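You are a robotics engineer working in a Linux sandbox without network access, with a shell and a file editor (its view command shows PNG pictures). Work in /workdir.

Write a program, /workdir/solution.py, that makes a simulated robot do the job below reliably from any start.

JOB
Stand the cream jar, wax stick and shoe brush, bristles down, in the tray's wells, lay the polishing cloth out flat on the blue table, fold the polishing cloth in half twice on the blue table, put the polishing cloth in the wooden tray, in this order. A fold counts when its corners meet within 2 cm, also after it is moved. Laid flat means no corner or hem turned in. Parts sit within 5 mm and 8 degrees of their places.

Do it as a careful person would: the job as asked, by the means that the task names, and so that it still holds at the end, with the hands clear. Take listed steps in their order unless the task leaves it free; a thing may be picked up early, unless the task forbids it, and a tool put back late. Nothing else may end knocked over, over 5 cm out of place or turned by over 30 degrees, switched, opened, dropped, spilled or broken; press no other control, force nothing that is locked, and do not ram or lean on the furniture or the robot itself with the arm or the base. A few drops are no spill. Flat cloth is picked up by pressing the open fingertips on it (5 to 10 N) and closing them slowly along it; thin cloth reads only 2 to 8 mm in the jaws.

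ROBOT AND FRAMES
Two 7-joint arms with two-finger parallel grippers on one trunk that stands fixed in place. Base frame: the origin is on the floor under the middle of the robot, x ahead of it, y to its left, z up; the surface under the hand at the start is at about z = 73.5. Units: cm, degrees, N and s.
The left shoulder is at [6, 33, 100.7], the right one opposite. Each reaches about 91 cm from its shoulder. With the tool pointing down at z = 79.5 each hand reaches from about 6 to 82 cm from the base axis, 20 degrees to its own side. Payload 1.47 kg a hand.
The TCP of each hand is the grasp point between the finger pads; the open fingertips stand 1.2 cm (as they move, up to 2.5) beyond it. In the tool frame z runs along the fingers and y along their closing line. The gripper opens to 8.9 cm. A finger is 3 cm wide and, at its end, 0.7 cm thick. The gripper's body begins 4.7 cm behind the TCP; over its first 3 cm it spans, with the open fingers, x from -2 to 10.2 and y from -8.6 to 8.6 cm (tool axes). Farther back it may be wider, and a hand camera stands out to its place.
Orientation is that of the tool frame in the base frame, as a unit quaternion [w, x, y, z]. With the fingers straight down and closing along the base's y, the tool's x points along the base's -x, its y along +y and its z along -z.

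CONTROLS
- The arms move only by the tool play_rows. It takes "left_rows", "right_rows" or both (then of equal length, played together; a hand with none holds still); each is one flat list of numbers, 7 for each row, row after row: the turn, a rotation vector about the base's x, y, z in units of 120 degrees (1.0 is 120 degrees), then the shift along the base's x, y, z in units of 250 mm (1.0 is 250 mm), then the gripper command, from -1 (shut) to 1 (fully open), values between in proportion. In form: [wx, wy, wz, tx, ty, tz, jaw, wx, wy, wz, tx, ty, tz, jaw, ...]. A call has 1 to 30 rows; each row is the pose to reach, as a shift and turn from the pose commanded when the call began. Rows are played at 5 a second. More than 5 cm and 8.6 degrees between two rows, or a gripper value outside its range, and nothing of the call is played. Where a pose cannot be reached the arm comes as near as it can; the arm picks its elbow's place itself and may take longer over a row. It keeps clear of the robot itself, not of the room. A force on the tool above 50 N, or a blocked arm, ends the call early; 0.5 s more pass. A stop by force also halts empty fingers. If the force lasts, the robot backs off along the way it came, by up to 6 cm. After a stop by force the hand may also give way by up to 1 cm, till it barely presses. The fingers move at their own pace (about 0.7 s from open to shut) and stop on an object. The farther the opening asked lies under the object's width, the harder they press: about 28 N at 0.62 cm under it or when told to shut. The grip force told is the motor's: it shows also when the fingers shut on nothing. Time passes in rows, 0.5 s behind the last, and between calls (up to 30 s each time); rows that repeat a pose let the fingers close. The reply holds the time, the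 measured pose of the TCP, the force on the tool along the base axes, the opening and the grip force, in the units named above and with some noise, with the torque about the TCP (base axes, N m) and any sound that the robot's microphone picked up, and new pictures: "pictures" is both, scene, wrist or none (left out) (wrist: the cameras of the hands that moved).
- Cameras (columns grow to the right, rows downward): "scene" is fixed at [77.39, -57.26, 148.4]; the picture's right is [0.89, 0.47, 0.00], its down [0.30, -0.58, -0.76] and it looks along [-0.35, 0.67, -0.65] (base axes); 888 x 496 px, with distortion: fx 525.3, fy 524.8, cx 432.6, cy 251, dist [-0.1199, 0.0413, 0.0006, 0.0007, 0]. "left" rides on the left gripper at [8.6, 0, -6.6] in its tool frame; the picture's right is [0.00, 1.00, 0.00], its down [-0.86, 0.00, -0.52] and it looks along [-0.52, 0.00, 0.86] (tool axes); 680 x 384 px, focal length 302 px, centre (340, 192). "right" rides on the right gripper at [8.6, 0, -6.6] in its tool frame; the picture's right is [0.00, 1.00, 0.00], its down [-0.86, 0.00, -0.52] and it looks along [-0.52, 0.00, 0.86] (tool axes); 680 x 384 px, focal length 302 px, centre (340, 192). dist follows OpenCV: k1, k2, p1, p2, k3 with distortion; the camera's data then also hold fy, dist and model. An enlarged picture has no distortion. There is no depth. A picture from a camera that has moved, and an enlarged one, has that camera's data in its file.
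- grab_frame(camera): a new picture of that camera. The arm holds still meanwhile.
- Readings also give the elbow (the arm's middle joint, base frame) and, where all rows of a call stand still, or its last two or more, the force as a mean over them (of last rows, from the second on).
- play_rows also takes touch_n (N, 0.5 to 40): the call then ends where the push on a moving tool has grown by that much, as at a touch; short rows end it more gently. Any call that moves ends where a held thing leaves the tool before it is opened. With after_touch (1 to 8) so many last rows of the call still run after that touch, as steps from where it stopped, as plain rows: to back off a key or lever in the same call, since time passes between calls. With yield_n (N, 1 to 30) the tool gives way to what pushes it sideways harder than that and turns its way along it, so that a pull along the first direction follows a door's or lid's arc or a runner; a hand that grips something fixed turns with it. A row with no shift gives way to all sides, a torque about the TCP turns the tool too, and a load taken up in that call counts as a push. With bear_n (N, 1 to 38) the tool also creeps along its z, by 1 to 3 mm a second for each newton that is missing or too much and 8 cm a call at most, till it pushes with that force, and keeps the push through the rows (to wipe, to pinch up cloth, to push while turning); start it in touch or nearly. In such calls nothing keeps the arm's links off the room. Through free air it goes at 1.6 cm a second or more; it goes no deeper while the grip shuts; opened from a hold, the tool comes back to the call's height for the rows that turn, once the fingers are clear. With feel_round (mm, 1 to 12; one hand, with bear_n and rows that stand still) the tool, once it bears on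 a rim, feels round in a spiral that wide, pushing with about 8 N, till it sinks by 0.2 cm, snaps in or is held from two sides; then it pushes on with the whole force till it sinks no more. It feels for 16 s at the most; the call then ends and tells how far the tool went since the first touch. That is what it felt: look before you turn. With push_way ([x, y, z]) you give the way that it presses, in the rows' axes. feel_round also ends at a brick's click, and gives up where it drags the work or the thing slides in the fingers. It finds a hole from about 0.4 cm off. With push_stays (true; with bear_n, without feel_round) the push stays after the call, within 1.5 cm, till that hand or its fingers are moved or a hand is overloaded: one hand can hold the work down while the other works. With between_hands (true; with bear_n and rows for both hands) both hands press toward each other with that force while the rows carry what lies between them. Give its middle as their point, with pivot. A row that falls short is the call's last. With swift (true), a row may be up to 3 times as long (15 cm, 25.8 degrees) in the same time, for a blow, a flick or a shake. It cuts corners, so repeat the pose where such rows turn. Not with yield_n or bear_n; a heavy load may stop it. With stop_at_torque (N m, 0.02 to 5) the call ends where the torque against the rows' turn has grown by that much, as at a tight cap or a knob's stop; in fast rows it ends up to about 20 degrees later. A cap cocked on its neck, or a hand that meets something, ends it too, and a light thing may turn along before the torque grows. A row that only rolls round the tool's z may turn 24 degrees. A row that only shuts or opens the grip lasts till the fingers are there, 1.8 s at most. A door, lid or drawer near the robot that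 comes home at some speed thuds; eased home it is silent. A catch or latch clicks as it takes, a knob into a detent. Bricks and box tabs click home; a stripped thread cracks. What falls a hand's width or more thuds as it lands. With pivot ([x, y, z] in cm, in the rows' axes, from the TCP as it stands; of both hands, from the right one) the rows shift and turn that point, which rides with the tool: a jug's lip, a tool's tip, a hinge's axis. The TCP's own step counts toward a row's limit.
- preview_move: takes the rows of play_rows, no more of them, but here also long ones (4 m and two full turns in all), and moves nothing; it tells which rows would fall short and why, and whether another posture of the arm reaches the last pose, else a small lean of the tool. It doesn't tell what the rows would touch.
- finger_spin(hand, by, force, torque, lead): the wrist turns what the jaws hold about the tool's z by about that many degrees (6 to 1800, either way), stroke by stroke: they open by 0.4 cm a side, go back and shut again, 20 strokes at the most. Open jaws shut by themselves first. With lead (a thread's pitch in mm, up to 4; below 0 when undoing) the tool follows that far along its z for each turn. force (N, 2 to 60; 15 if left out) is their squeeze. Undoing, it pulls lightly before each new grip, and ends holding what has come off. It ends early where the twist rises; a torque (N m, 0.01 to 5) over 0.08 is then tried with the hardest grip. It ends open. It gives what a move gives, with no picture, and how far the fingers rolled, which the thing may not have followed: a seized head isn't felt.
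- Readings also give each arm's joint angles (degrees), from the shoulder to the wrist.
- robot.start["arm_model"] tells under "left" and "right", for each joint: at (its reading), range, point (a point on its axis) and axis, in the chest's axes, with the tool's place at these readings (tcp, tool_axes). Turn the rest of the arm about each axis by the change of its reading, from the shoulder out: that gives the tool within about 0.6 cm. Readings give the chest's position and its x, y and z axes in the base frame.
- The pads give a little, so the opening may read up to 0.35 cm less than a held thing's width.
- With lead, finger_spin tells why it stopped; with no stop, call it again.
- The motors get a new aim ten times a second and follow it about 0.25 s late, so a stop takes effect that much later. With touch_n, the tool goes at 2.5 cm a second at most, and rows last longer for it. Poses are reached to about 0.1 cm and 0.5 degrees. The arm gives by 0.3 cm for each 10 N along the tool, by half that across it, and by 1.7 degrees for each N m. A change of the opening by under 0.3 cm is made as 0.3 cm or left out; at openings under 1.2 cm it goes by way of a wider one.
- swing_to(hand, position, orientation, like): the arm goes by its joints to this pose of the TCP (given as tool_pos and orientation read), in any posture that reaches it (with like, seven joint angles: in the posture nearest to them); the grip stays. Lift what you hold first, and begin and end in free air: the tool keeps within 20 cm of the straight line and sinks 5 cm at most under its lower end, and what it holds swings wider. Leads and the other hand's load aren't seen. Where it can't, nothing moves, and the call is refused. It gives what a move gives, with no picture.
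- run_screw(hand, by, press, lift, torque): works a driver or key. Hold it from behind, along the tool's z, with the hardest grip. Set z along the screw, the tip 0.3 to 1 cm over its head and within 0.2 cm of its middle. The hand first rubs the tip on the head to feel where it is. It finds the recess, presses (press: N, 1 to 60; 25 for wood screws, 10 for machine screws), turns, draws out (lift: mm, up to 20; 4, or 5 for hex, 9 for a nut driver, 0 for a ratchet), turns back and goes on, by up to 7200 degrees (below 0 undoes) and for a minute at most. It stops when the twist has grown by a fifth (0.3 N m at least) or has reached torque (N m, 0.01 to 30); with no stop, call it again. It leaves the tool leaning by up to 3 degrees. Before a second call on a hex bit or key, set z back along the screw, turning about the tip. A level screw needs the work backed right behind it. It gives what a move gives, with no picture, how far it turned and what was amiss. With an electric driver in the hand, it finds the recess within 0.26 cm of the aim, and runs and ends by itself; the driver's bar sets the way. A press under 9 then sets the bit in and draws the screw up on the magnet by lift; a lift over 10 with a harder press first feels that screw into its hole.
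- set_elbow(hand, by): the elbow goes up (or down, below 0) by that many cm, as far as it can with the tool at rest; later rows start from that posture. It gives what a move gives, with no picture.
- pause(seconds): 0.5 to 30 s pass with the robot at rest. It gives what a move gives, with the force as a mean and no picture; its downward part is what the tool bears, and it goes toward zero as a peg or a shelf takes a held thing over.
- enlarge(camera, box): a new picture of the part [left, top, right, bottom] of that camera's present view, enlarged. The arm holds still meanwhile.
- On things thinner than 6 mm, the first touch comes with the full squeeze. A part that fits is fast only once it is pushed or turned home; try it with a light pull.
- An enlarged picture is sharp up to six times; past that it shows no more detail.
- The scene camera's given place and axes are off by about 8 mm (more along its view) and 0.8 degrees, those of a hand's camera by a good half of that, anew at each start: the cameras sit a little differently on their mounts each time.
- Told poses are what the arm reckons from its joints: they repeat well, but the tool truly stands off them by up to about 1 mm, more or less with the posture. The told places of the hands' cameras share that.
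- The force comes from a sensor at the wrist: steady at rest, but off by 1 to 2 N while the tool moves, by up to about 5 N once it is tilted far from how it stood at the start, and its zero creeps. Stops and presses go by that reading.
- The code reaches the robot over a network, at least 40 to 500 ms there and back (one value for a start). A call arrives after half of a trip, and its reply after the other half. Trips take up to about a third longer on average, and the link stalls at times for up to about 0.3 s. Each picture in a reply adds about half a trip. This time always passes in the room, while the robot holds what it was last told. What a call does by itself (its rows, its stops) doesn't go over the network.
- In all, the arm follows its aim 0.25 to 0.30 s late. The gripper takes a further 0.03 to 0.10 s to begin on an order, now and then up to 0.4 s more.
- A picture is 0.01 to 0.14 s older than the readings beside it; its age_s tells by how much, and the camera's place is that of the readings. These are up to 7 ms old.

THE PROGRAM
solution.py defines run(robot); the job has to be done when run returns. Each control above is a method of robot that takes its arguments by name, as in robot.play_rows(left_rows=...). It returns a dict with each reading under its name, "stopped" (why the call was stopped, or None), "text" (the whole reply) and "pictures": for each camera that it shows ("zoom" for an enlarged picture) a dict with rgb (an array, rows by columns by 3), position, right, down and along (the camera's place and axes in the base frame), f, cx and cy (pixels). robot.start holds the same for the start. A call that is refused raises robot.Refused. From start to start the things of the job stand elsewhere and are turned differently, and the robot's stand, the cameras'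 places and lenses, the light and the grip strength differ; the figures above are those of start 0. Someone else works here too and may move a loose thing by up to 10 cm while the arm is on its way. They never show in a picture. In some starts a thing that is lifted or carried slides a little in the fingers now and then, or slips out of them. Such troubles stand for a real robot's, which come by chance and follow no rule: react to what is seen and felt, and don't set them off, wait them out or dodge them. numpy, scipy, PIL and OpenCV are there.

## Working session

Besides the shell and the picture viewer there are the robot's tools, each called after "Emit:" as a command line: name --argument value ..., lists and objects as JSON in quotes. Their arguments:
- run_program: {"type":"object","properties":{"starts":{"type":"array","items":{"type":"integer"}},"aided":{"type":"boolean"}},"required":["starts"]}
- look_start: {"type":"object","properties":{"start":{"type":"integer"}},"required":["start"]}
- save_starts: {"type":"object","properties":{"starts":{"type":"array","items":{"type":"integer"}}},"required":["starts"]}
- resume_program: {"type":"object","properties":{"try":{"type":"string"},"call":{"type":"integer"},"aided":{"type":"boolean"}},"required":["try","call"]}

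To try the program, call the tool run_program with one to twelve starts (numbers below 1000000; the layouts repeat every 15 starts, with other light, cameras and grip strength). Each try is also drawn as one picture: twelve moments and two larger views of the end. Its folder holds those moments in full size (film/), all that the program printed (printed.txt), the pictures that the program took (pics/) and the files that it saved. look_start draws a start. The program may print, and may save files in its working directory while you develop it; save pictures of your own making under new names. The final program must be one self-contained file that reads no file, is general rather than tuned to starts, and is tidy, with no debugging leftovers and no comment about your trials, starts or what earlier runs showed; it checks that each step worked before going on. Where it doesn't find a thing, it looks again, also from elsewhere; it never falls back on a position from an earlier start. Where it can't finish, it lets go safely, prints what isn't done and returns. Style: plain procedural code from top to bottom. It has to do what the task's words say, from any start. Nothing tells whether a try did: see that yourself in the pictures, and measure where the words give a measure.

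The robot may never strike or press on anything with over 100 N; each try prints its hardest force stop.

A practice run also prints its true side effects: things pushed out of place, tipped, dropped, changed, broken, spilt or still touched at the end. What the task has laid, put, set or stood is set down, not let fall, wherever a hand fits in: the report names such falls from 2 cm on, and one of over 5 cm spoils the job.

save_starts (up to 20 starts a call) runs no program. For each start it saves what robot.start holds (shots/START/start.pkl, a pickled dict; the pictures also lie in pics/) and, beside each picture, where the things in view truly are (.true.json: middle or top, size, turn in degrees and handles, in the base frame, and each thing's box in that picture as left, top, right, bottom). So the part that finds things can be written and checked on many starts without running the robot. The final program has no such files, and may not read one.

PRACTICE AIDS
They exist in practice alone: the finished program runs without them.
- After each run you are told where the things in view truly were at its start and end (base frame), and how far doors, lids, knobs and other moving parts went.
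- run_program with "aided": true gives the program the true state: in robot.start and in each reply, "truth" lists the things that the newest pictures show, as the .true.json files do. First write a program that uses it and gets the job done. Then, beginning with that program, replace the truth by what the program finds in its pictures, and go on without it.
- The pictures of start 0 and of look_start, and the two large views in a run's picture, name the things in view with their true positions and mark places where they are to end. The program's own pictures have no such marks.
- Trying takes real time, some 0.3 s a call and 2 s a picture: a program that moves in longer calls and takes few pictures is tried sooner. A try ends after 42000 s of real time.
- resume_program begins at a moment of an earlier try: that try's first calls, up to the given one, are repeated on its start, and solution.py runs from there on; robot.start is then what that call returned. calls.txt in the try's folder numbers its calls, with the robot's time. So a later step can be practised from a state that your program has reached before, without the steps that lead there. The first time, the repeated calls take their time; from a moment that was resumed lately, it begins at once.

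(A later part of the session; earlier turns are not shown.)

View /workdir/tmp/a.png

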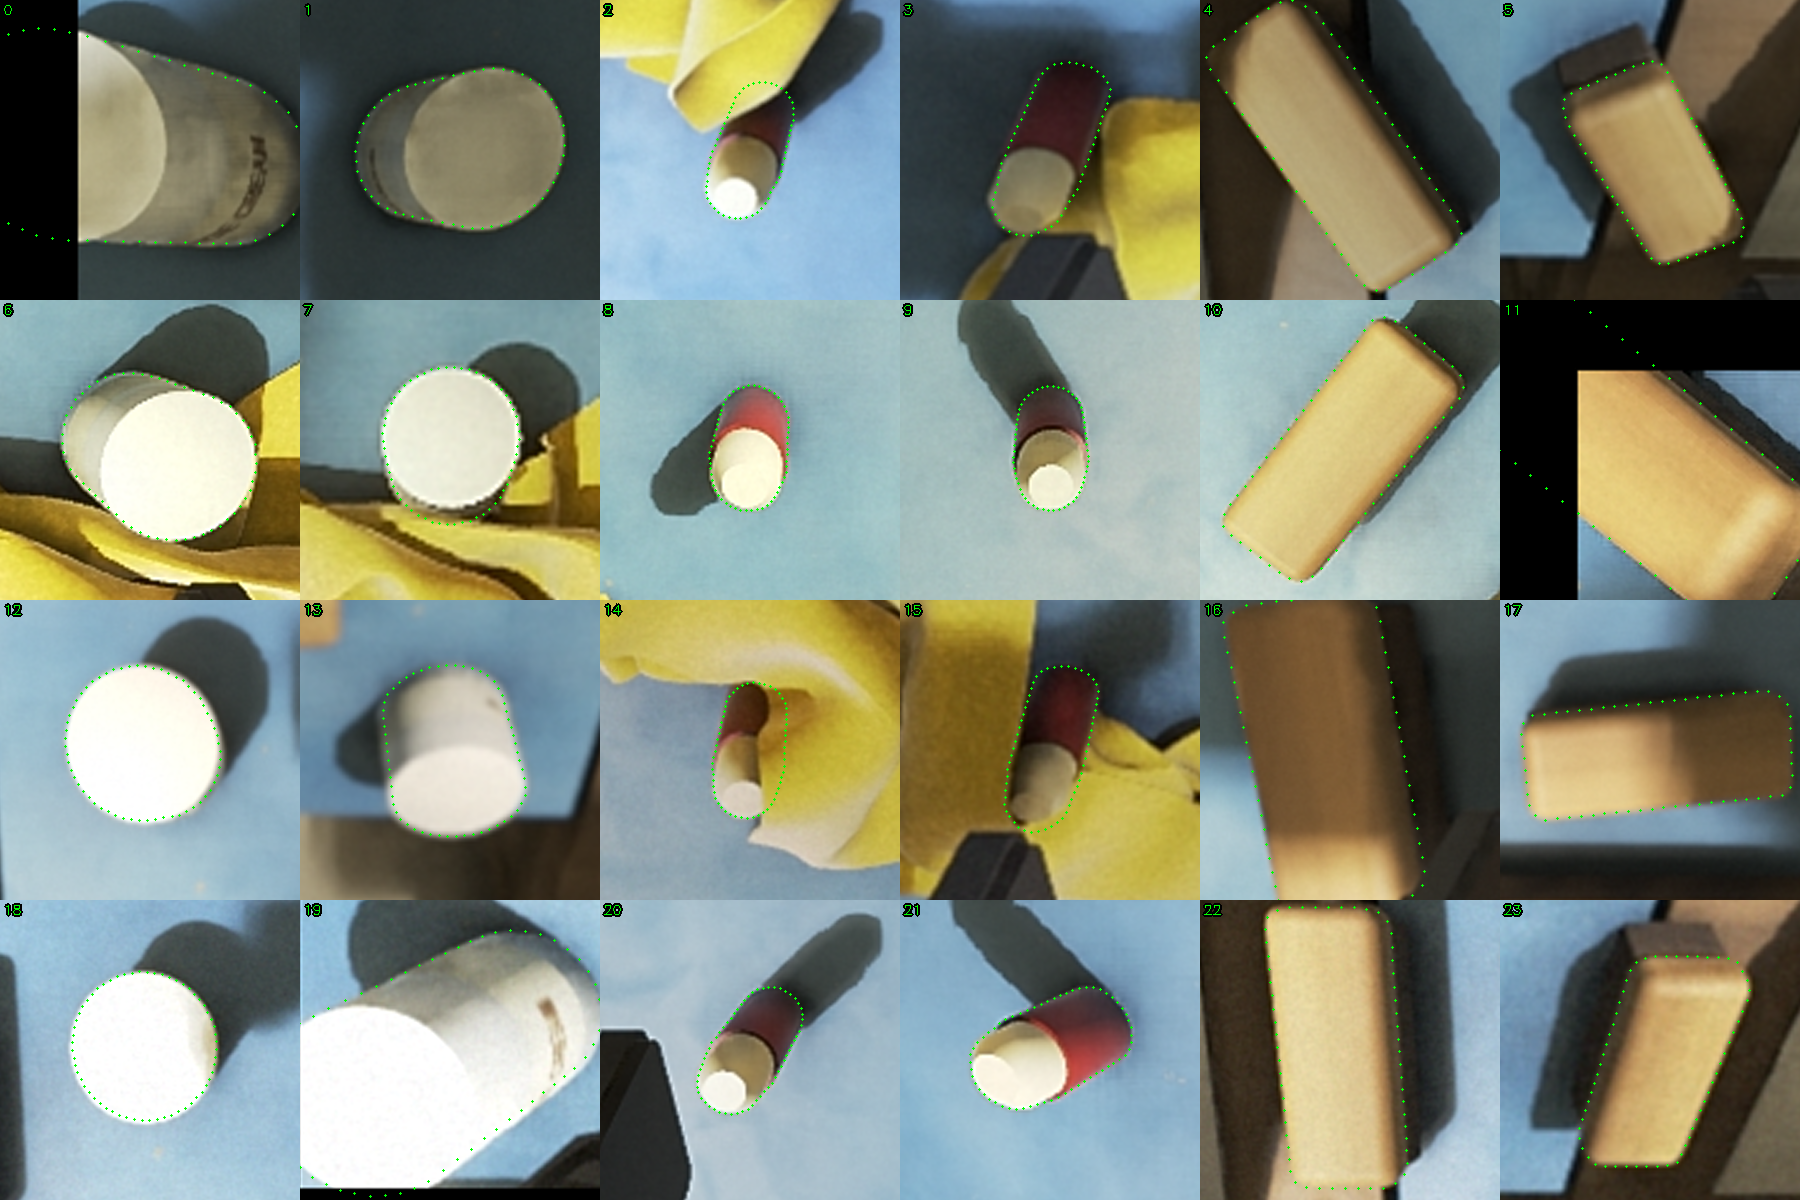

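```bash
cd /workdir; ls -la . src runs | head -80; cat build.py; cat src/a_core.py
```

```text
.:
total 124
drwxr-xr-x  8 agent agent  4096 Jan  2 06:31 .
drwxr-xr-x 22 root  root   4096 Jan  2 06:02 ..
-rw-r--r--  1 agent agent   443 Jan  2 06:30 build.py
-rw-r--r--  1 agent agent  1019 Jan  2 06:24 dev.py
-rw-r--r--  1 agent agent   857 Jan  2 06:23 exp.py
-rw-r--r--  1 agent agent   795 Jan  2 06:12 mont.py
drwxr-xr-x  2 agent agent  4096 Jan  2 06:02 pics
drwxr-xr-x 11 agent agent  4096 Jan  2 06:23 runs
drwxr-xr-x 37 agent agent  4096 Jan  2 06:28 shots
-rw-r--r--  1 agent agent 27511 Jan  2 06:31 sol_lib.py
-rw-r--r--  1 agent agent 27511 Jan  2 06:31 solution.py
drwxr-xr-x  2 agent agent  4096 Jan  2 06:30 src
drwxr-xr-x  3 agent agent  4096 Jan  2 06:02 start0
-rw-r--r--  1 agent agent  1691 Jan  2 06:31 t_cal.py
-rw-r--r--  1 agent agent  2024 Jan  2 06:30 t_col.py
-rw-r--r--  1 agent agent  1384 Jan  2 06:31 t_it.py
drwxr-xr-x  2 agent agent  4096 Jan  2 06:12 tmp
-rw-r--r--  1 agent agent  4687 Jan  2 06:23 xlib.py

runs:
total 44
drwxr-xr-x 11 agent agent 4096 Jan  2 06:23 .
drwxr-xr-x  8 agent agent 4096 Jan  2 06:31 ..
drwxr-xr-x  4 agent agent 4096 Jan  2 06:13 002_start0
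drwxr-xr-x  4 agent agent 4096 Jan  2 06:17 003_start13
drwxr-xr-x  4 agent agent 4096 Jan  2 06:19 004_start11
drwxr-xr-x  4 agent agent 4096 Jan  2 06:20 004_start13
drwxr-xr-x  4 agent agent 4096 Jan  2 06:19 004_start9
drwxr-xr-x  4 agent agent 4096 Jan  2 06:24 005_start1
drwxr-xr-x  4 agent agent 4096 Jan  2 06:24 005_start3
drwxr-xr-x  4 agent agent 4096 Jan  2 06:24 005_start6
drwxr-xr-x  4 agent agent 4096 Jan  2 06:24 005_start8

src:
total 40
drwxr-xr-x 2 agent agent  4096 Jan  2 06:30 .
drwxr-xr-x 8 agent agent  4096 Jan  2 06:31 ..
-rw-r--r-- 1 agent agent  8538 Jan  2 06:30 a_core.py
-rw-r--r-- 1 agent agent 18973 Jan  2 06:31 b_vision.py
import sys,glob,re
parts=sorted(glob.glob('src/[a-y]_*.py'))
mode=sys.argv[1] if len(sys.argv)>1 else 'dbg'
txt=''.join(open(p).read() for p in parts)
open('sol_lib.py','w').write(txt)
if mode=='final':
    txt=''.join(l for l in txt.splitlines(True) if not l.rstrip().endswith('#DBG'))
    txt=re.sub(r'\n{4,}','\n\n\n',txt)
elif mode!='dbg': txt+='\n\n'+open(mode).read()
open('solution.py','w').write(txt)
compile(txt,'solution.py','exec')
"""Stand the jar, wax stick and brush in the tray; spread, fold and stow the cloth.

Lengths are in cm and angles in degrees, in the robot's base frame.  A hand pose is
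(position, heading of the tool's x axis, lean), where the lean is a horizontal vector
that tells which way and by how many degrees the fingers point off the vertical.
"""
import cv2
import numpy as np
from scipy import ndimage
from scipy.optimize import least_squares
from scipy.spatial.transform import Rotation
import time, pickle  #DBG
np.set_printoptions(precision=2, suppress=True, linewidth=200)  #DBG

HANDS = ("left", "right")
OTHER = {"left": "right", "right": "left"}
SIDE = {"left": 1.0, "right": -1.0}
SHOULDER = {"left": np.array([6.0, 33.0, 100.7]), "right": np.array([6.0, -33.0, 100.7])}
ARM_LENGTH, WRIST_BACK, WRIST_ASIDE = 64.9, 24.7, 7.6
FULL_OPEN = 8.89
CAMERA_IN_TOOL = np.array([8.6, 0.0, -6.6])
CAMERA_PITCH = 31.0
UP = np.array([0.0, 0.0, 1.0])

TRAY_SIZE, TRAY_HEIGHT, TRAY_FLOOR = (27.0, 20.0), 2.6, 0.6
BAY_MIDDLE, BAY_SIZE = np.array([-3.5, 0.0]), 18.8
WELLS = {"cream jar": np.array([9.75, -3.05]), "wax stick": np.array([9.75, -7.8]),
         "shoe brush": np.array([9.75, 4.75])}
CLOTH_SIZE = 30.0

S = {}
LOG = [None]  #DBG
def note(*a):  #DBG
    if LOG[0] is None: LOG[0] = open('log.txt', 'w'); LOG.append(time.time())  #DBG
    print('[%.0f/%.0f #%d]' % (S.get('now', {}).get('t', 0), time.time() - LOG[1], S.get('calls', 0)), *[round(float(x), 2) if isinstance(x, (float, np.floating)) else x for x in a], file=LOG[0], flush=True)  #DBG
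def tr(name, key=None):  #DBG
    for t in S.get('truth', []):  #DBG
        if t['name'] == name and (key is None or key in t): return t if key is None else t[key]  #DBG


# ---------------------------------------------------------------- geometry

def unit(v):
    v = np.asarray(v, float)
    return v / np.maximum(np.linalg.norm(v, axis=-1, keepdims=True), 1e-9)


def length(v):
    return np.linalg.norm(v, axis=-1)


def way(angle):
    return np.array([np.cos(np.radians(angle)), np.sin(np.radians(angle))])


def angle_of(v):
    return float(np.degrees(np.arctan2(v[1], v[0])))


def nearest_turn(angle, to, period=360.0):
    return angle + period * round((to - angle) / period)


def at_height(xy, height):
    """The point at this height over the table."""
    return np.array([xy[0], xy[1], S["z"] + height])


def about(axis, angle):
    return Rotation.from_rotvec(np.radians(angle) * np.asarray(axis, float)).as_matrix()


def tool_axes(heading, lean):
    leaning = Rotation.from_rotvec(np.radians([lean[1], -lean[0], 0.0])).as_matrix()
    return leaning @ about(UP, heading) @ np.diag([1.0, -1.0, -1.0])


def heading_and_lean(axes, near):
    z = axes[:, 2]
    lean = unit(z[:2]) * np.degrees(np.arctan2(length(z[:2]), -z[2]))
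    x = Rotation.from_rotvec(np.radians([-lean[1], lean[0], 0.0])).apply(axes[:, 0])
    return nearest_turn(angle_of(x), near), lean


def pose(position, heading, lean=(0.0, 0.0)):
    return np.array(position, float), float(heading), np.array(lean, float)


def shifted(hand_pose, by):
    return pose(hand_pose[0] + by, hand_pose[1], hand_pose[2])


def tip_length(opening):
    """How far the fingertips stand beyond the TCP."""
    return float(np.interp(opening, [0, 1.5, 3, 5, 7, 8.9], [2.45, 2.5, 2.47, 2.3, 1.87, 1.25]))


def outward(hand, point):
    return angle_of(np.asarray(point)[:2] - SHOULDER[hand][:2])


def spare_reach(hand, hand_pose):
    """How much arm length is left at this pose; below zero it is out of reach."""
    position, heading, lean = hand_pose
    if abs(heading - outward(hand, position)) > 158:
        return -99.0
    z = tool_axes(heading, lean)[:, 2]
    arm = position - WRIST_BACK * z - SHOULDER[hand]
    along = arm @ z
    return ARM_LENGTH - np.hypot(along, length(arm - along * z) - WRIST_ASIDE)


def reaching(hand, position, heading, lean=(0.0, 0.0), spare=1.0):
    """This pose, with the fingers leaning outward as far as is needed to reach it."""
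    for extra in range(0, 60, 2):
        candidate = pose(position, heading, np.array(lean) + extra * way(outward(hand, position)))
        if spare_reach(hand, candidate) >= spare:
            break
    return candidate


# ---------------------------------------------------------------- motion

def tcp(hand):
    return np.array(S["now"][hand + "_tool_pos"], float)


def axes_now(hand):
    w, x, y, z = S["now"][hand + "_orientation"]
    return Rotation.from_quat([x, y, z, w]).as_matrix()


def pose_now(hand):
    roll = SIDE[hand] * S["now"][hand + "_joint angles"][6]
    return pose(tcp(hand), *heading_and_lean(axes_now(hand), outward(hand, tcp(hand)) + roll))


def opening(hand):
    return float(S["now"][hand + "_grip_width"])


def force(hand):
    return np.array(S["now"][hand + "_ft_force"], float)


def jaw_command(width):
    return float(np.clip(2 * width / FULL_OPEN - 1, -1, 1))


def play(rows, **options):
    """Play rows for one or both hands; tells whether the call was stopped early."""
    flat = {hand + "_rows": [float(v) for row in own for v in row] for hand, own in rows.items()}
    S["now"] = S["robot"].play_rows(pictures="none", **flat, **options)
    S['calls'] = S.get('calls', 0) + 1; S['truth'] = S['now'].get('truth', [])  #DBG
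    for l in S['now']['text'].split('\n'):  #DBG
        if not l.startswith(('t:', 'left_', 'right_', 'chest')) and 'joints allow' not in l and 'as much as was asked' not in l: note('   !!', l[:230])  #DBG
    return bool(S["now"]["stopped"])


def move(paths, step=4.0, widths=None, settle=1, **options):
    """Take each hand through its list of poses, in step; tells whether it was stopped."""
    S["width"].update(widths or {})
    track = {hand: [pose_now(hand)] for hand in paths}
    for leg in zip(*paths.values()):
        starts = [track[hand][-1] for hand in paths]
        count = max(max(length(b[0] - a[0]) / step, np.hypot(b[1] - a[1], length(b[2] - a[2])) / 7.8)
                    for a, b in zip(starts, leg))
        count = max(1, int(np.ceil(count)))
        for hand, a, b in zip(paths, starts, leg):
            track[hand] += [tuple(u + (v - u) * (i + 1) / count for u, v in zip(a, b)) for i in range(count)]
    for hand in paths:
        track[hand] += [track[hand][-1]] * settle
    for first in range(0, len(track[hand]) - 1, 30):
        rows = {}
        for hand, own in track.items():
            origin, back = own[first][0], tool_axes(*own[first][1:]).T
            rows[hand] = [[*Rotation.from_matrix(tool_axes(h, lean) @ back).as_rotvec(degrees=True) / 120,
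                           *(p - origin) / 25, jaw_command(S["width"][hand])]
                          for p, h, lean in own[first + 1:first + 31]]
        if play(rows, **options):
            return True
    return False


def go(hand, *poses, width=None, **options):
    return move({hand: list(poses)}, widths=None if width is None else {hand: width}, **options)


def set_jaws(widths, rows=1, wait=2, **options):
    """Open or shut the fingers over so many rows, with the hands at rest."""
    ramp = {hand: np.linspace(opening(hand), width, rows + 1)[1:] for hand, width in widths.items()}
    S["width"].update(widths)
    return play({hand: [[0] * 6 + [jaw_command(w)] for w in [*own, *[own[-1]] * wait]]
                 for hand, own in ramp.items()}, **options)


def touch_down(hand, depth, push=3.0, step=0.3):
    """Lower the hand by at most this depth; tells whether it met something."""
    return go(hand, shifted(pose_now(hand), -depth * UP), step=step, settle=0, touch_n=push)


def parked(hand):
    return pose([36.0, SIDE[hand] * 42.0, S["z"] + 32.0], SIDE[hand] * 10.0)


def raised(hand, height):
    """The present pose, lifted to at least this height over the table."""
    position, heading, lean = pose_now(hand)
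    return reaching(hand, at_height(position, max(height, position[2] - S["z"])), heading, lean, spare=0.3)


def park(*hands):
    hands = [hand for hand in hands if length(tcp(hand) - parked(hand)[0]) > 2]
    if hands:
        move({hand: [raised(hand, 18.0), parked(hand)] for hand in hands}, step=4.8, settle=0)


def travel(targets, widths=None, height=14.0):
    """Bring empty hands to these poses, keeping above the things on the table."""
    paths = {}
    for hand, target in targets.items():
        over = reaching(hand, at_height(target[0], max(height, target[0][2] - S["z"])), *target[1:], spare=0.3)
        paths[hand] = [raised(hand, height), over, target]
    return move(paths, step=4.8, widths=widths)
```

```bash
cd /workdir; cat src/b_vision.py
```

```text
# ---------------------------------------------------------------- cameras

def take_picture(hand):
    """A picture from a hand's camera, with what is needed to measure in it."""
    reply = S["robot"].grab_frame(camera=hand)
    S['calls'] = S.get('calls', 0) + 1; S['truth'] = reply.get('truth', [])  #DBG
    return prepare(reply["pictures"][hand], hand, opening(hand))


def prepare(raw, hand, width):
    rgb = np.ascontiguousarray(raw["rgb"])
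    picture = {"hand": hand, "width": width, "rgb": rgb, "f": raw["f"],
               "centre": np.array([raw["cx"], raw["cy"]]) - 0.5,
               "told_place": np.array(raw["position"], float),
               "told_axes": np.array([raw["right"], raw["down"], raw["along"]], float)}
    picture["log"] = np.log(cv2.GaussianBlur(rgb.astype(np.float32), (0, 0), 0.8) + 12)
    picture["clear"] = ~finger_mask(picture)
    picture['n'] = S.get('calls', 0)  #DBG
    return picture


def camera_of(picture, mount=None):
    """The camera's place and axes, corrected for how it sits on its mount."""
    mount = S["mount"][picture["hand"]] if mount is None else mount
    turn = Rotation.from_rotvec(np.radians(mount[3:])).as_matrix()
    return picture["told_place"] + mount[:3] @ picture["told_axes"], turn @ picture["told_axes"]


def project(picture, points, mount=None):
    place, axes = camera_of(picture, mount)
    seen = (np.asarray(points) - place) @ axes.T
    return seen[..., :2] / np.maximum(seen[..., 2:], 0.1) * picture["f"] + picture["centre"]


def on_level(picture, pixels, height):
    """Where the rays through these pixels meet the level at this height over the table."""
    place, axes = camera_of(picture)
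    flat = (np.asarray(pixels, float) - picture["centre"]) / picture["f"]
    rays = flat @ axes[:2] + axes[2]
    return place + rays * (S["z"] + height - place[2]) / np.minimum(rays[..., 2:], -0.05)


def sample(image, pixels):
    """The image's values at these pixels; zero outside it."""
    grid = np.asarray(pixels, np.float32).reshape(-1, pixels.shape[-2], 2)
    values = cv2.remap(np.asarray(image, np.float32), grid, None, cv2.INTER_LINEAR)
    return values.reshape(pixels.shape[:-1] + image.shape[2:])


def hull_mask(picture, points, grow=0):
    mask = np.zeros(picture["rgb"].shape[:2], np.uint8)
    pixels = np.clip(project(picture, points), -3000, 3000)
    cv2.fillConvexPoly(mask, cv2.convexHull(np.round(pixels).astype(np.int32)), 1)
    return (cv2.dilate(mask, np.ones((2 * grow + 1,) * 2, np.uint8)) if grow else mask) > 0


def finger_mask(picture):
    """The pixels that the camera's own fingers may cover."""
    right, down, along = picture["told_axes"]
    sin, cos = np.sin(np.radians(CAMERA_PITCH)), np.cos(np.radians(CAMERA_PITCH))
    axes = np.array([-cos * down - sin * along, right, cos * along - sin * down])
    half, tip = picture["width"] / 2, tip_length(picture["width"])
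    mask = np.zeros(picture["rgb"].shape[:2], bool)
    for side in (-1, 1):
        finger = np.array([[x, side * (half + y), tip - back] for x in (-1.5, 1.45)
                           for back, thick in ((0.1, 0.6), (1.5, 1.1), (5.0, 1.9), (6.2, 2.6)) for y in (0, thick)])
        mask |= hull_mask(picture, picture["told_place"] + (finger - CAMERA_IN_TOOL) @ axes,
                          grow=4 if S["mount"][picture["hand"]].any() else 16)
    return mask


def view_pose(hand, xy, height, heading=0.0, slant=0.0):
    """The pose whose camera looks at this spot from this height, slanting back by so much."""
    lean = (CAMERA_PITCH - slant) * way(heading)
    place = at_height(np.asarray(xy[:2]) + height * np.tan(np.radians(slant)) * way(heading), height)
    return pose(place - tool_axes(heading, lean) @ CAMERA_IN_TOOL, heading, lean)


def hues(picture):
    """Per pixel: how much redder than green, and how much greener than blue."""
    log = picture["log"]
    return log[..., 0] - log[..., 1], log[..., 1] - log[..., 2]


def measure_cast(picture):
    """The camera's colour cast, from how the lit blue table looks in it."""
    warm, yellow = hues(picture)
    blue = picture["clear"] & (warm < -0.07) & (yellow < 0.12)
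    if blue.sum() < 3000:
        return np.zeros(2)
    lit = blue & (picture["log"][..., 2] >= np.percentile(picture["log"][..., 2][blue], 60))
    return (np.array([np.median(warm[lit]), np.median(yellow[lit])]) - [-0.23, -0.12]) * [0.4, 0.9]


def colours(picture):
    """Masks of the blue table, the yellow cloth, red, wood and pale things."""
    if "blue" not in picture:
        cast = S["cast"][picture["hand"]]
        warm, yellow = (hue - part for hue, part in zip(hues(picture), cast))
        clear = picture["clear"]
        picture["blue"] = clear & (warm < -0.035) & (yellow < 0.25)
        picture["red"] = clear & (warm > 0.38) & (yellow < 0.7 * warm)
        picture["cloth"] = clear & (yellow > 0.45 + 0.45 * np.maximum(warm, 0))
        rest = clear & ~picture["blue"] & ~picture["cloth"] & ~picture["red"]
        picture["pale"] = rest & (warm < 0.13) & (yellow < 0.36) & (picture["log"][..., 1] > 4.2)
        picture["wood"] = rest & (warm > 0.04) & (yellow > 0.14)
    return picture


def find_edges(picture, points, tangents, reach):
    """Look across a model's edge for the picture's edge: its pixels, normals and strength."""
    pixels = project(picture, points)
    along = unit(project(picture, points + 0.05 * tangents) - pixels)
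    normals = along[:, ::-1] * [1, -1]
    steps = np.arange(-reach - 1.0, reach + 1.01, 0.5)
    lines = pixels[:, None] + normals[:, None] * steps[:, None]
    profile = sum(sample(picture["log"], lines + k * along[:, None]) for k in (-1.5, 0, 1.5)) / 3
    slope = np.diff(np.exp(profile / 2), axis=1)
    grey = slope.mean(2, keepdims=True)
    slope = np.hypot(grey[..., 0], 1.5 * length(slope - grey))
    middles = (steps[1:] + steps[:-1]) / 2
    peaks = (slope[:, 1:-1] >= slope[:, :-2]) & (slope[:, 1:-1] >= slope[:, 2:])
    best = np.argmax(peaks * slope[:, 1:-1] * np.exp(-0.7 * (middles[1:-1] / reach) ** 2), axis=1) + 1
    before, peak, after = (slope[np.arange(len(best)), best + k] for k in (-1, 0, 1))
    offset = middles[best] + 0.25 * np.clip((after - before) / np.maximum(2 * peak - before - after, 1e-6), -1, 1)
    seen = sample(picture["clear"], lines).min(1) > 0.99
    strength = np.clip((peak - 0.04) / 0.12, 0, 1) * peaks.any(1)
    return pixels + normals * offset[:, None], normals, np.where(seen, strength, -1.0)


# ---------------------------------------------------------------- table and tray

def outline(corners, spacing):
    """Points along a closed polygon, with its direction at each."""
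    points, tangents = [], []
    for a, b in zip(corners, np.roll(corners, -1, 0)):
        count = max(1, int(round(length(b - a) / spacing)))
        points += [a + (b - a) * (i + 0.5) / count for i in range(count)]
        tangents += [unit(b - a)] * count
    return np.array(points), np.array(tangents)


def rectangle(middle, size):
    return np.asarray(middle) + np.array([[-1, -1], [1, -1], [1, 1], [-1, 1]]) * np.asarray(size) / 2


def circle(middle, radius, count=24):
    return np.asarray(middle) + radius * way(np.arange(count) * 360 / count).T


def tray_rims():
    rims = [outline(rectangle((0, 0), TRAY_SIZE), 1.0), outline(rectangle(BAY_MIDDLE, (BAY_SIZE,) * 2), 1.0),
            outline(rectangle(WELLS["shoe brush"], (3.8, 8.9)), 0.5),
            outline(circle(WELLS["cream jar"], 2.37), 1.0), outline(circle(WELLS["wax stick"], 1.27, 16), 1.0)]
    return [np.pad(np.vstack(part), ((0, 0), (0, 1))) for part in zip(*rims)]


def on_tray(points, height=TRAY_HEIGHT, tray=None):
    """Base coordinates of points that are given along the tray's own axes."""
    x, y, turn = S["tray"] if tray is None else tray
    points = np.asarray(points, float)[..., :2]
    return points @ about(UP, turn).T[:2] + [x, y, S["z"] + height]


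def map_points(low, high, cell, height):
    xs, ys = np.arange(low[0], high[0], cell), np.arange(low[1], high[1], cell)
    return np.stack(np.broadcast_arrays(xs[:, None], ys[None], S["z"] + height), -1)


def search_tray(pictures):
    """The tray's rough place and turn: where its rims meet the most edges."""
    cell = 0.25
    grid = map_points((25, -55), (95, 55), cell, TRAY_HEIGHT)
    slopes, seen = 0.0, 0.0
    for picture in pictures:
        pixels = project(picture, grid)
        clear = ndimage.minimum_filter(sample(picture["clear"], pixels), 7) > 0.99
        level = cv2.GaussianBlur(sample(picture["log"][..., 0], pixels), (0, 0), 1.0)
        slope = np.stack(np.gradient(level), -1)
        slopes = slopes + slope / np.hypot(length(slope), 0.04)[..., None] * clear[..., None]
        seen = seen + clear
    slopes = slopes / np.maximum(seen, 1)[..., None]
    points, tangents = tray_rims()
    outside = np.abs(points[:, :2] / TRAY_SIZE).max(1) > 0.499
    best = (-np.inf, None)
    for turn in np.arange(-180, 180, 2.0):
        spin = about(UP, turn)[:2, :2]
        cells = np.round(points[:, :2] @ spin.T / cell).astype(int) + 70
        normals = (tangents[:, [1, 0]] * [1, -1]) @ spin.T * np.where(outside, -1, 1)[:, None]
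        kernel = np.zeros((141, 141, 2), np.float32)
        np.add.at(kernel, tuple(cells.T), normals)
        score = sum(cv2.filter2D(slopes[..., k].astype(np.float32), -1, kernel[..., k],
                                 borderType=cv2.BORDER_CONSTANT) for k in (0, 1))
        if score.max() > best[0]:
            best = (score.max(), [*grid[np.unravel_index(score.argmax(), score.shape)][:2], turn])
    note('search_tray', best[0] / len(points), np.array(best[1]))  #DBG
    return np.array(best[1])


def fit_tray(pictures, tray, calibrate=False, reaches=(6, 4, 2.5, 2)):
    """Refine the tray's place, and the cameras' mounts if asked; also tells the share that fits."""
    points, tangents = tray_rims()
    hands = sorted({picture["hand"] for picture in pictures}) if calibrate else []
    start = np.concatenate([tray, *[S["mount"][hand] for hand in hands]])
    values = start.copy()

    def misfit(trial):
        mounts = {hand: trial[3 + 6 * i:9 + 6 * i] for i, hand in enumerate(hands)}
        rims = on_tray(points, tray=trial[:3])
        errors = [((project(picture, rims, mounts.get(picture["hand"])) - found) * normals).sum(1)
                  * np.maximum(strength, 0) for picture, (found, normals, strength) in zip(pictures, edges)]
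        return np.concatenate([*errors, 0.1 * (trial[:3] - start[:3]), trial[3:]])

    for reach in reaches:
        rims, turned = on_tray(points, tray=values[:3]), tangents @ about(UP, values[2]).T
        edges = [find_edges(picture, rims, turned, reach) for picture in pictures]
        values = least_squares(misfit, values, loss="cauchy", f_scale=reach / 4, max_nfev=12).x
        S["mount"].update({hand: values[3 + 6 * i:9 + 6 * i] for i, hand in enumerate(hands)})
    strength = np.concatenate([edge[2] for edge in edges])
    fits = (np.abs(misfit(values)[:len(strength)]) < 1.0) & (strength > 0.5)
    return values[:3], fits.sum() / max((strength >= 0).sum(), 40)


def measure_table(pictures):
    """The blue table's lowest and highest x and y."""
    grid = map_points((20, -70), (105, 70), 0.4, 0.0)
    blue = np.any([sample(colours(picture)["blue"], project(picture, grid)) > 0.5 for picture in pictures], 0)
    labels, count = ndimage.label(ndimage.binary_opening(blue, iterations=2))
    if not count:
        return None
    spots = grid[labels == np.argmax(np.bincount(labels[labels > 0]))][:, :2]
    return np.percentile(spots, [0.1, 99.9], axis=0) + [[-0.2], [0.2]]


# ---------------------------------------------------------------- finding the three things
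# A thing's frame is (middle of its foot, its axes).

def lathe(*rings):
    return np.vstack([np.c_[circle((0, 0), radius, 20), np.full(20, z)] for radius, z in rings])


def rounded_block(size, radius, low, high):
    corners = rectangle((0, 0), np.array(size) - 2 * radius)
    return np.vstack([lathe((0.4 * radius, low), (radius, low + 0.6 * radius), (radius, high - radius),
                            (0.75 * radius, high - 0.3 * radius), (0.1 * radius, high))[::2] + [*corner, 0]
                      for corner in corners])


THINGS = {
    "cream jar": {"width": 4.4, "span": 4.4, "height": 4.0, "colour": "pale",
                  "hull": lathe((2.15, 0.0), (2.2, 4.0)), "core": lathe((1.5, 1.2), (1.5, 3.2))},
    "wax stick": {"width": 2.2, "span": 2.2, "height": 5.8, "colour": "red",
                  "hull": lathe((1.1, 0.0), (1.1, 3.9), (0.9, 5.3), (0.55, 5.8)),
                  "core": lathe((0.5, 1.0), (0.5, 2.4))},
    "shoe brush": {"width": 3.4, "span": 8.5, "height": 3.5, "colour": "wood",
                   "hull": rounded_block((8.5, 3.4), 0.6, 1.7, 3.5),
                   "core": rounded_block((7.4, 2.3), 0.3, 2.4, 3.0)},
}


def placed(points, frame):
    return frame[0] + np.asarray(points) @ frame[1].T


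def middle_of(name, frame):
    return placed(UP * THINGS[name]["height"] / 2, frame)


def silhouette(picture, points):
    """Points along the outline of a convex body as this picture shows it, with directions."""
    order = cv2.convexHull(project(picture, points).astype(np.float32), returnPoints=False)[:, 0]
    corners = points[np.append(order, order[0])]
    run = np.append(0, np.cumsum(length(np.diff(project(picture, corners), axis=0))))
    marks = (np.arange(60) + 0.5) * run[-1] / 60
    side = np.clip(np.searchsorted(run, marks) - 1, 0, len(order) - 1)
    share = ((marks - run[side]) / np.maximum(run[side + 1] - run[side], 1e-6))[:, None]
    return corners[side] * (1 - share) + corners[side + 1] * share, unit(corners[side + 1] - corners[side])


def fit_thing(name, pictures, frame, shifts, turns=(), slack=0.8, hidden=0.0):
    """Move a thing's frame along and about these axes till its outline fits; also tells how well."""
    hull, core = (np.maximum(THINGS[name][part], [-9, -9, hidden]) for part in ("hull", "core"))
    shifts, turns = np.reshape(shifts, (-1, 3)), np.reshape(turns, (-1, 3))
    middle = middle_of(name, frame)

    def moved(values):
        turn = Rotation.from_rotvec(values[len(shifts):] @ turns / 4).as_matrix()
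        return middle + values[:len(shifts)] @ shifts + turn @ (frame[0] - middle), turn @ frame[1]

    def misfit(values):
        trial = moved(values)
        return np.concatenate([((project(picture, placed(own, trial)) - found) * normals).sum(1)
                               * np.maximum(strength, 0)
                               for picture, own, found, normals, strength in edges] + [0.6 * values])

    values = np.zeros(len(shifts) + len(turns))
    scale = max(picture["f"] / length(middle - picture["told_place"]) for picture in pictures)
    for reach in np.maximum(np.array([1, 0.7, 0.4, 0.2, 0.1]) * slack * scale, 2.0):
        current, edges = moved(values), []
        for picture in pictures:
            points, tangents = silhouette(picture, placed(hull, current))
            edges.append((picture, (points - current[0]) @ current[1],
                          *find_edges(picture, points, tangents, reach)))
        values = least_squares(misfit, values, loss="cauchy", f_scale=reach / 4, max_nfev=6).x
    strength = np.concatenate([edge[4] for edge in edges])
    fits = (np.abs(misfit(values)[:len(strength)]) < max(0.9, 0.07 * scale)) & (strength > 0.4)
    inside = [(sample(colours(picture)[THINGS[name]["colour"]], pixels), sample(picture["clear"], pixels))
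              for picture in pictures for pixels in [project(picture, placed(core, moved(values)))]]
    coloured = sum(own.sum() for own, _ in inside) / max(sum(clear.sum() for _, clear in inside), 10)
    return moved(values), fits.sum() / max((strength >= 0).sum(), 25) * min(1.0, 0.15 + coloured / 0.6)


def fit_standing(name, pictures, frame, **options):
    return fit_thing(name, pictures, frame, np.eye(3)[:2], [UP] if name == "shoe brush" else [], **options)


def over_tray(points, margin=0.0):
    local = (np.asarray(points)[..., :2] - S["tray"][:2]) @ about(UP, S["tray"][2])[:2, :2]
    return (np.abs(local) < np.array(TRAY_SIZE) / 2 + margin).all(-1)


def over_table(points, margin=0.0):
    xy = np.asarray(points)[..., :2]
    return ((xy > S["table"][0] - margin) & (xy < S["table"][1] + margin)).all(-1)


def standing_guesses(name, picture):
    """Frames at which the thing may stand on the table, by its colour and the outline of its top."""
    thing, cell = THINGS[name], 0.2
    mask = colours(picture)[thing["colour"]]
    if name == "wax stick":
        count, _, stats, middles = cv2.connectedComponentsWithStats(mask.astype(np.uint8))
        spots = [on_level(picture, middles[i], 1.8) for i in range(1, count) if stats[i, 4] >= 8]
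        return [(at_height(spot, 0), np.eye(3)) for spot in spots if over_table(spot, 4)][:6]
    grid = map_points(S["table"][0] - 10, S["table"][1] + 10, cell, thing["height"] - 0.2)
    pixels = project(picture, grid)
    level = cv2.GaussianBlur(sample(picture["log"], pixels), (0, 0), 0.8)
    down, across = np.gradient(level, axis=(0, 1))
    tensor = np.stack([(down * down).sum(-1), (down * across).sum(-1), (across * across).sum(-1)], -1)
    tensor = (tensor / (tensor[..., :1] + tensor[..., 2:] + 0.006)).astype(np.float32)
    inside = sample(mask, pixels)
    top = circle((0, 0), 2.2, 40) if name == "cream jar" else rectangle((0, 0), (8.4, 3.3))
    scores, turns = [], np.arange(0, 180, 6.0 if name == "shoe brush" else 180.0)
    for turn in turns:
        corners = top @ about(UP, turn)[:2, :2].T
        points, tangents = outline(corners, 0.3)
        rim, body = np.zeros((51, 51, 3), np.float32), np.zeros((51, 51), np.float32)
        np.add.at(rim, tuple(np.round(points / cell).astype(int).T + 25),
                  np.c_[tangents[:, 1] ** 2, -2 * tangents[:, 0] * tangents[:, 1], tangents[:, 0] ** 2])
        cv2.fillConvexPoly(body, np.round(0.8 * corners[:, ::-1] / cell).astype(np.int32) + 25, 1.0)
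        edge = sum(cv2.filter2D(tensor[..., k], -1, rim[..., k]) for k in range(3)) / len(points)
        scores.append(edge * cv2.filter2D(inside, -1, body / body.sum()))
    score = np.max(scores, 0) * (over_table(grid, 5) & ~over_tray(grid))
    peaks = np.argwhere((score == ndimage.maximum_filter(score, 15)) & (score > 0.2))
    peaks = sorted(map(tuple, peaks), key=lambda peak: -score[peak])[:3]
    return [(at_height(grid[peak], 0), about(UP, turns[np.argmax([s[peak] for s in scores])])) for peak in peaks]


def search_thing(name, pictures):
    """The frame of the thing where these pictures show it best, or None."""
    found = [fit_standing(name, [picture], guess) for picture in pictures
             for guess in standing_guesses(name, picture)]
    note('search', name, *[(f[0][:2], round(float(q), 2)) for f, q in found])  #DBG
    frame, quality = max(found, key=lambda fit: fit[1], default=(None, 0.0))
    return frame if quality > 0.5 else None
```

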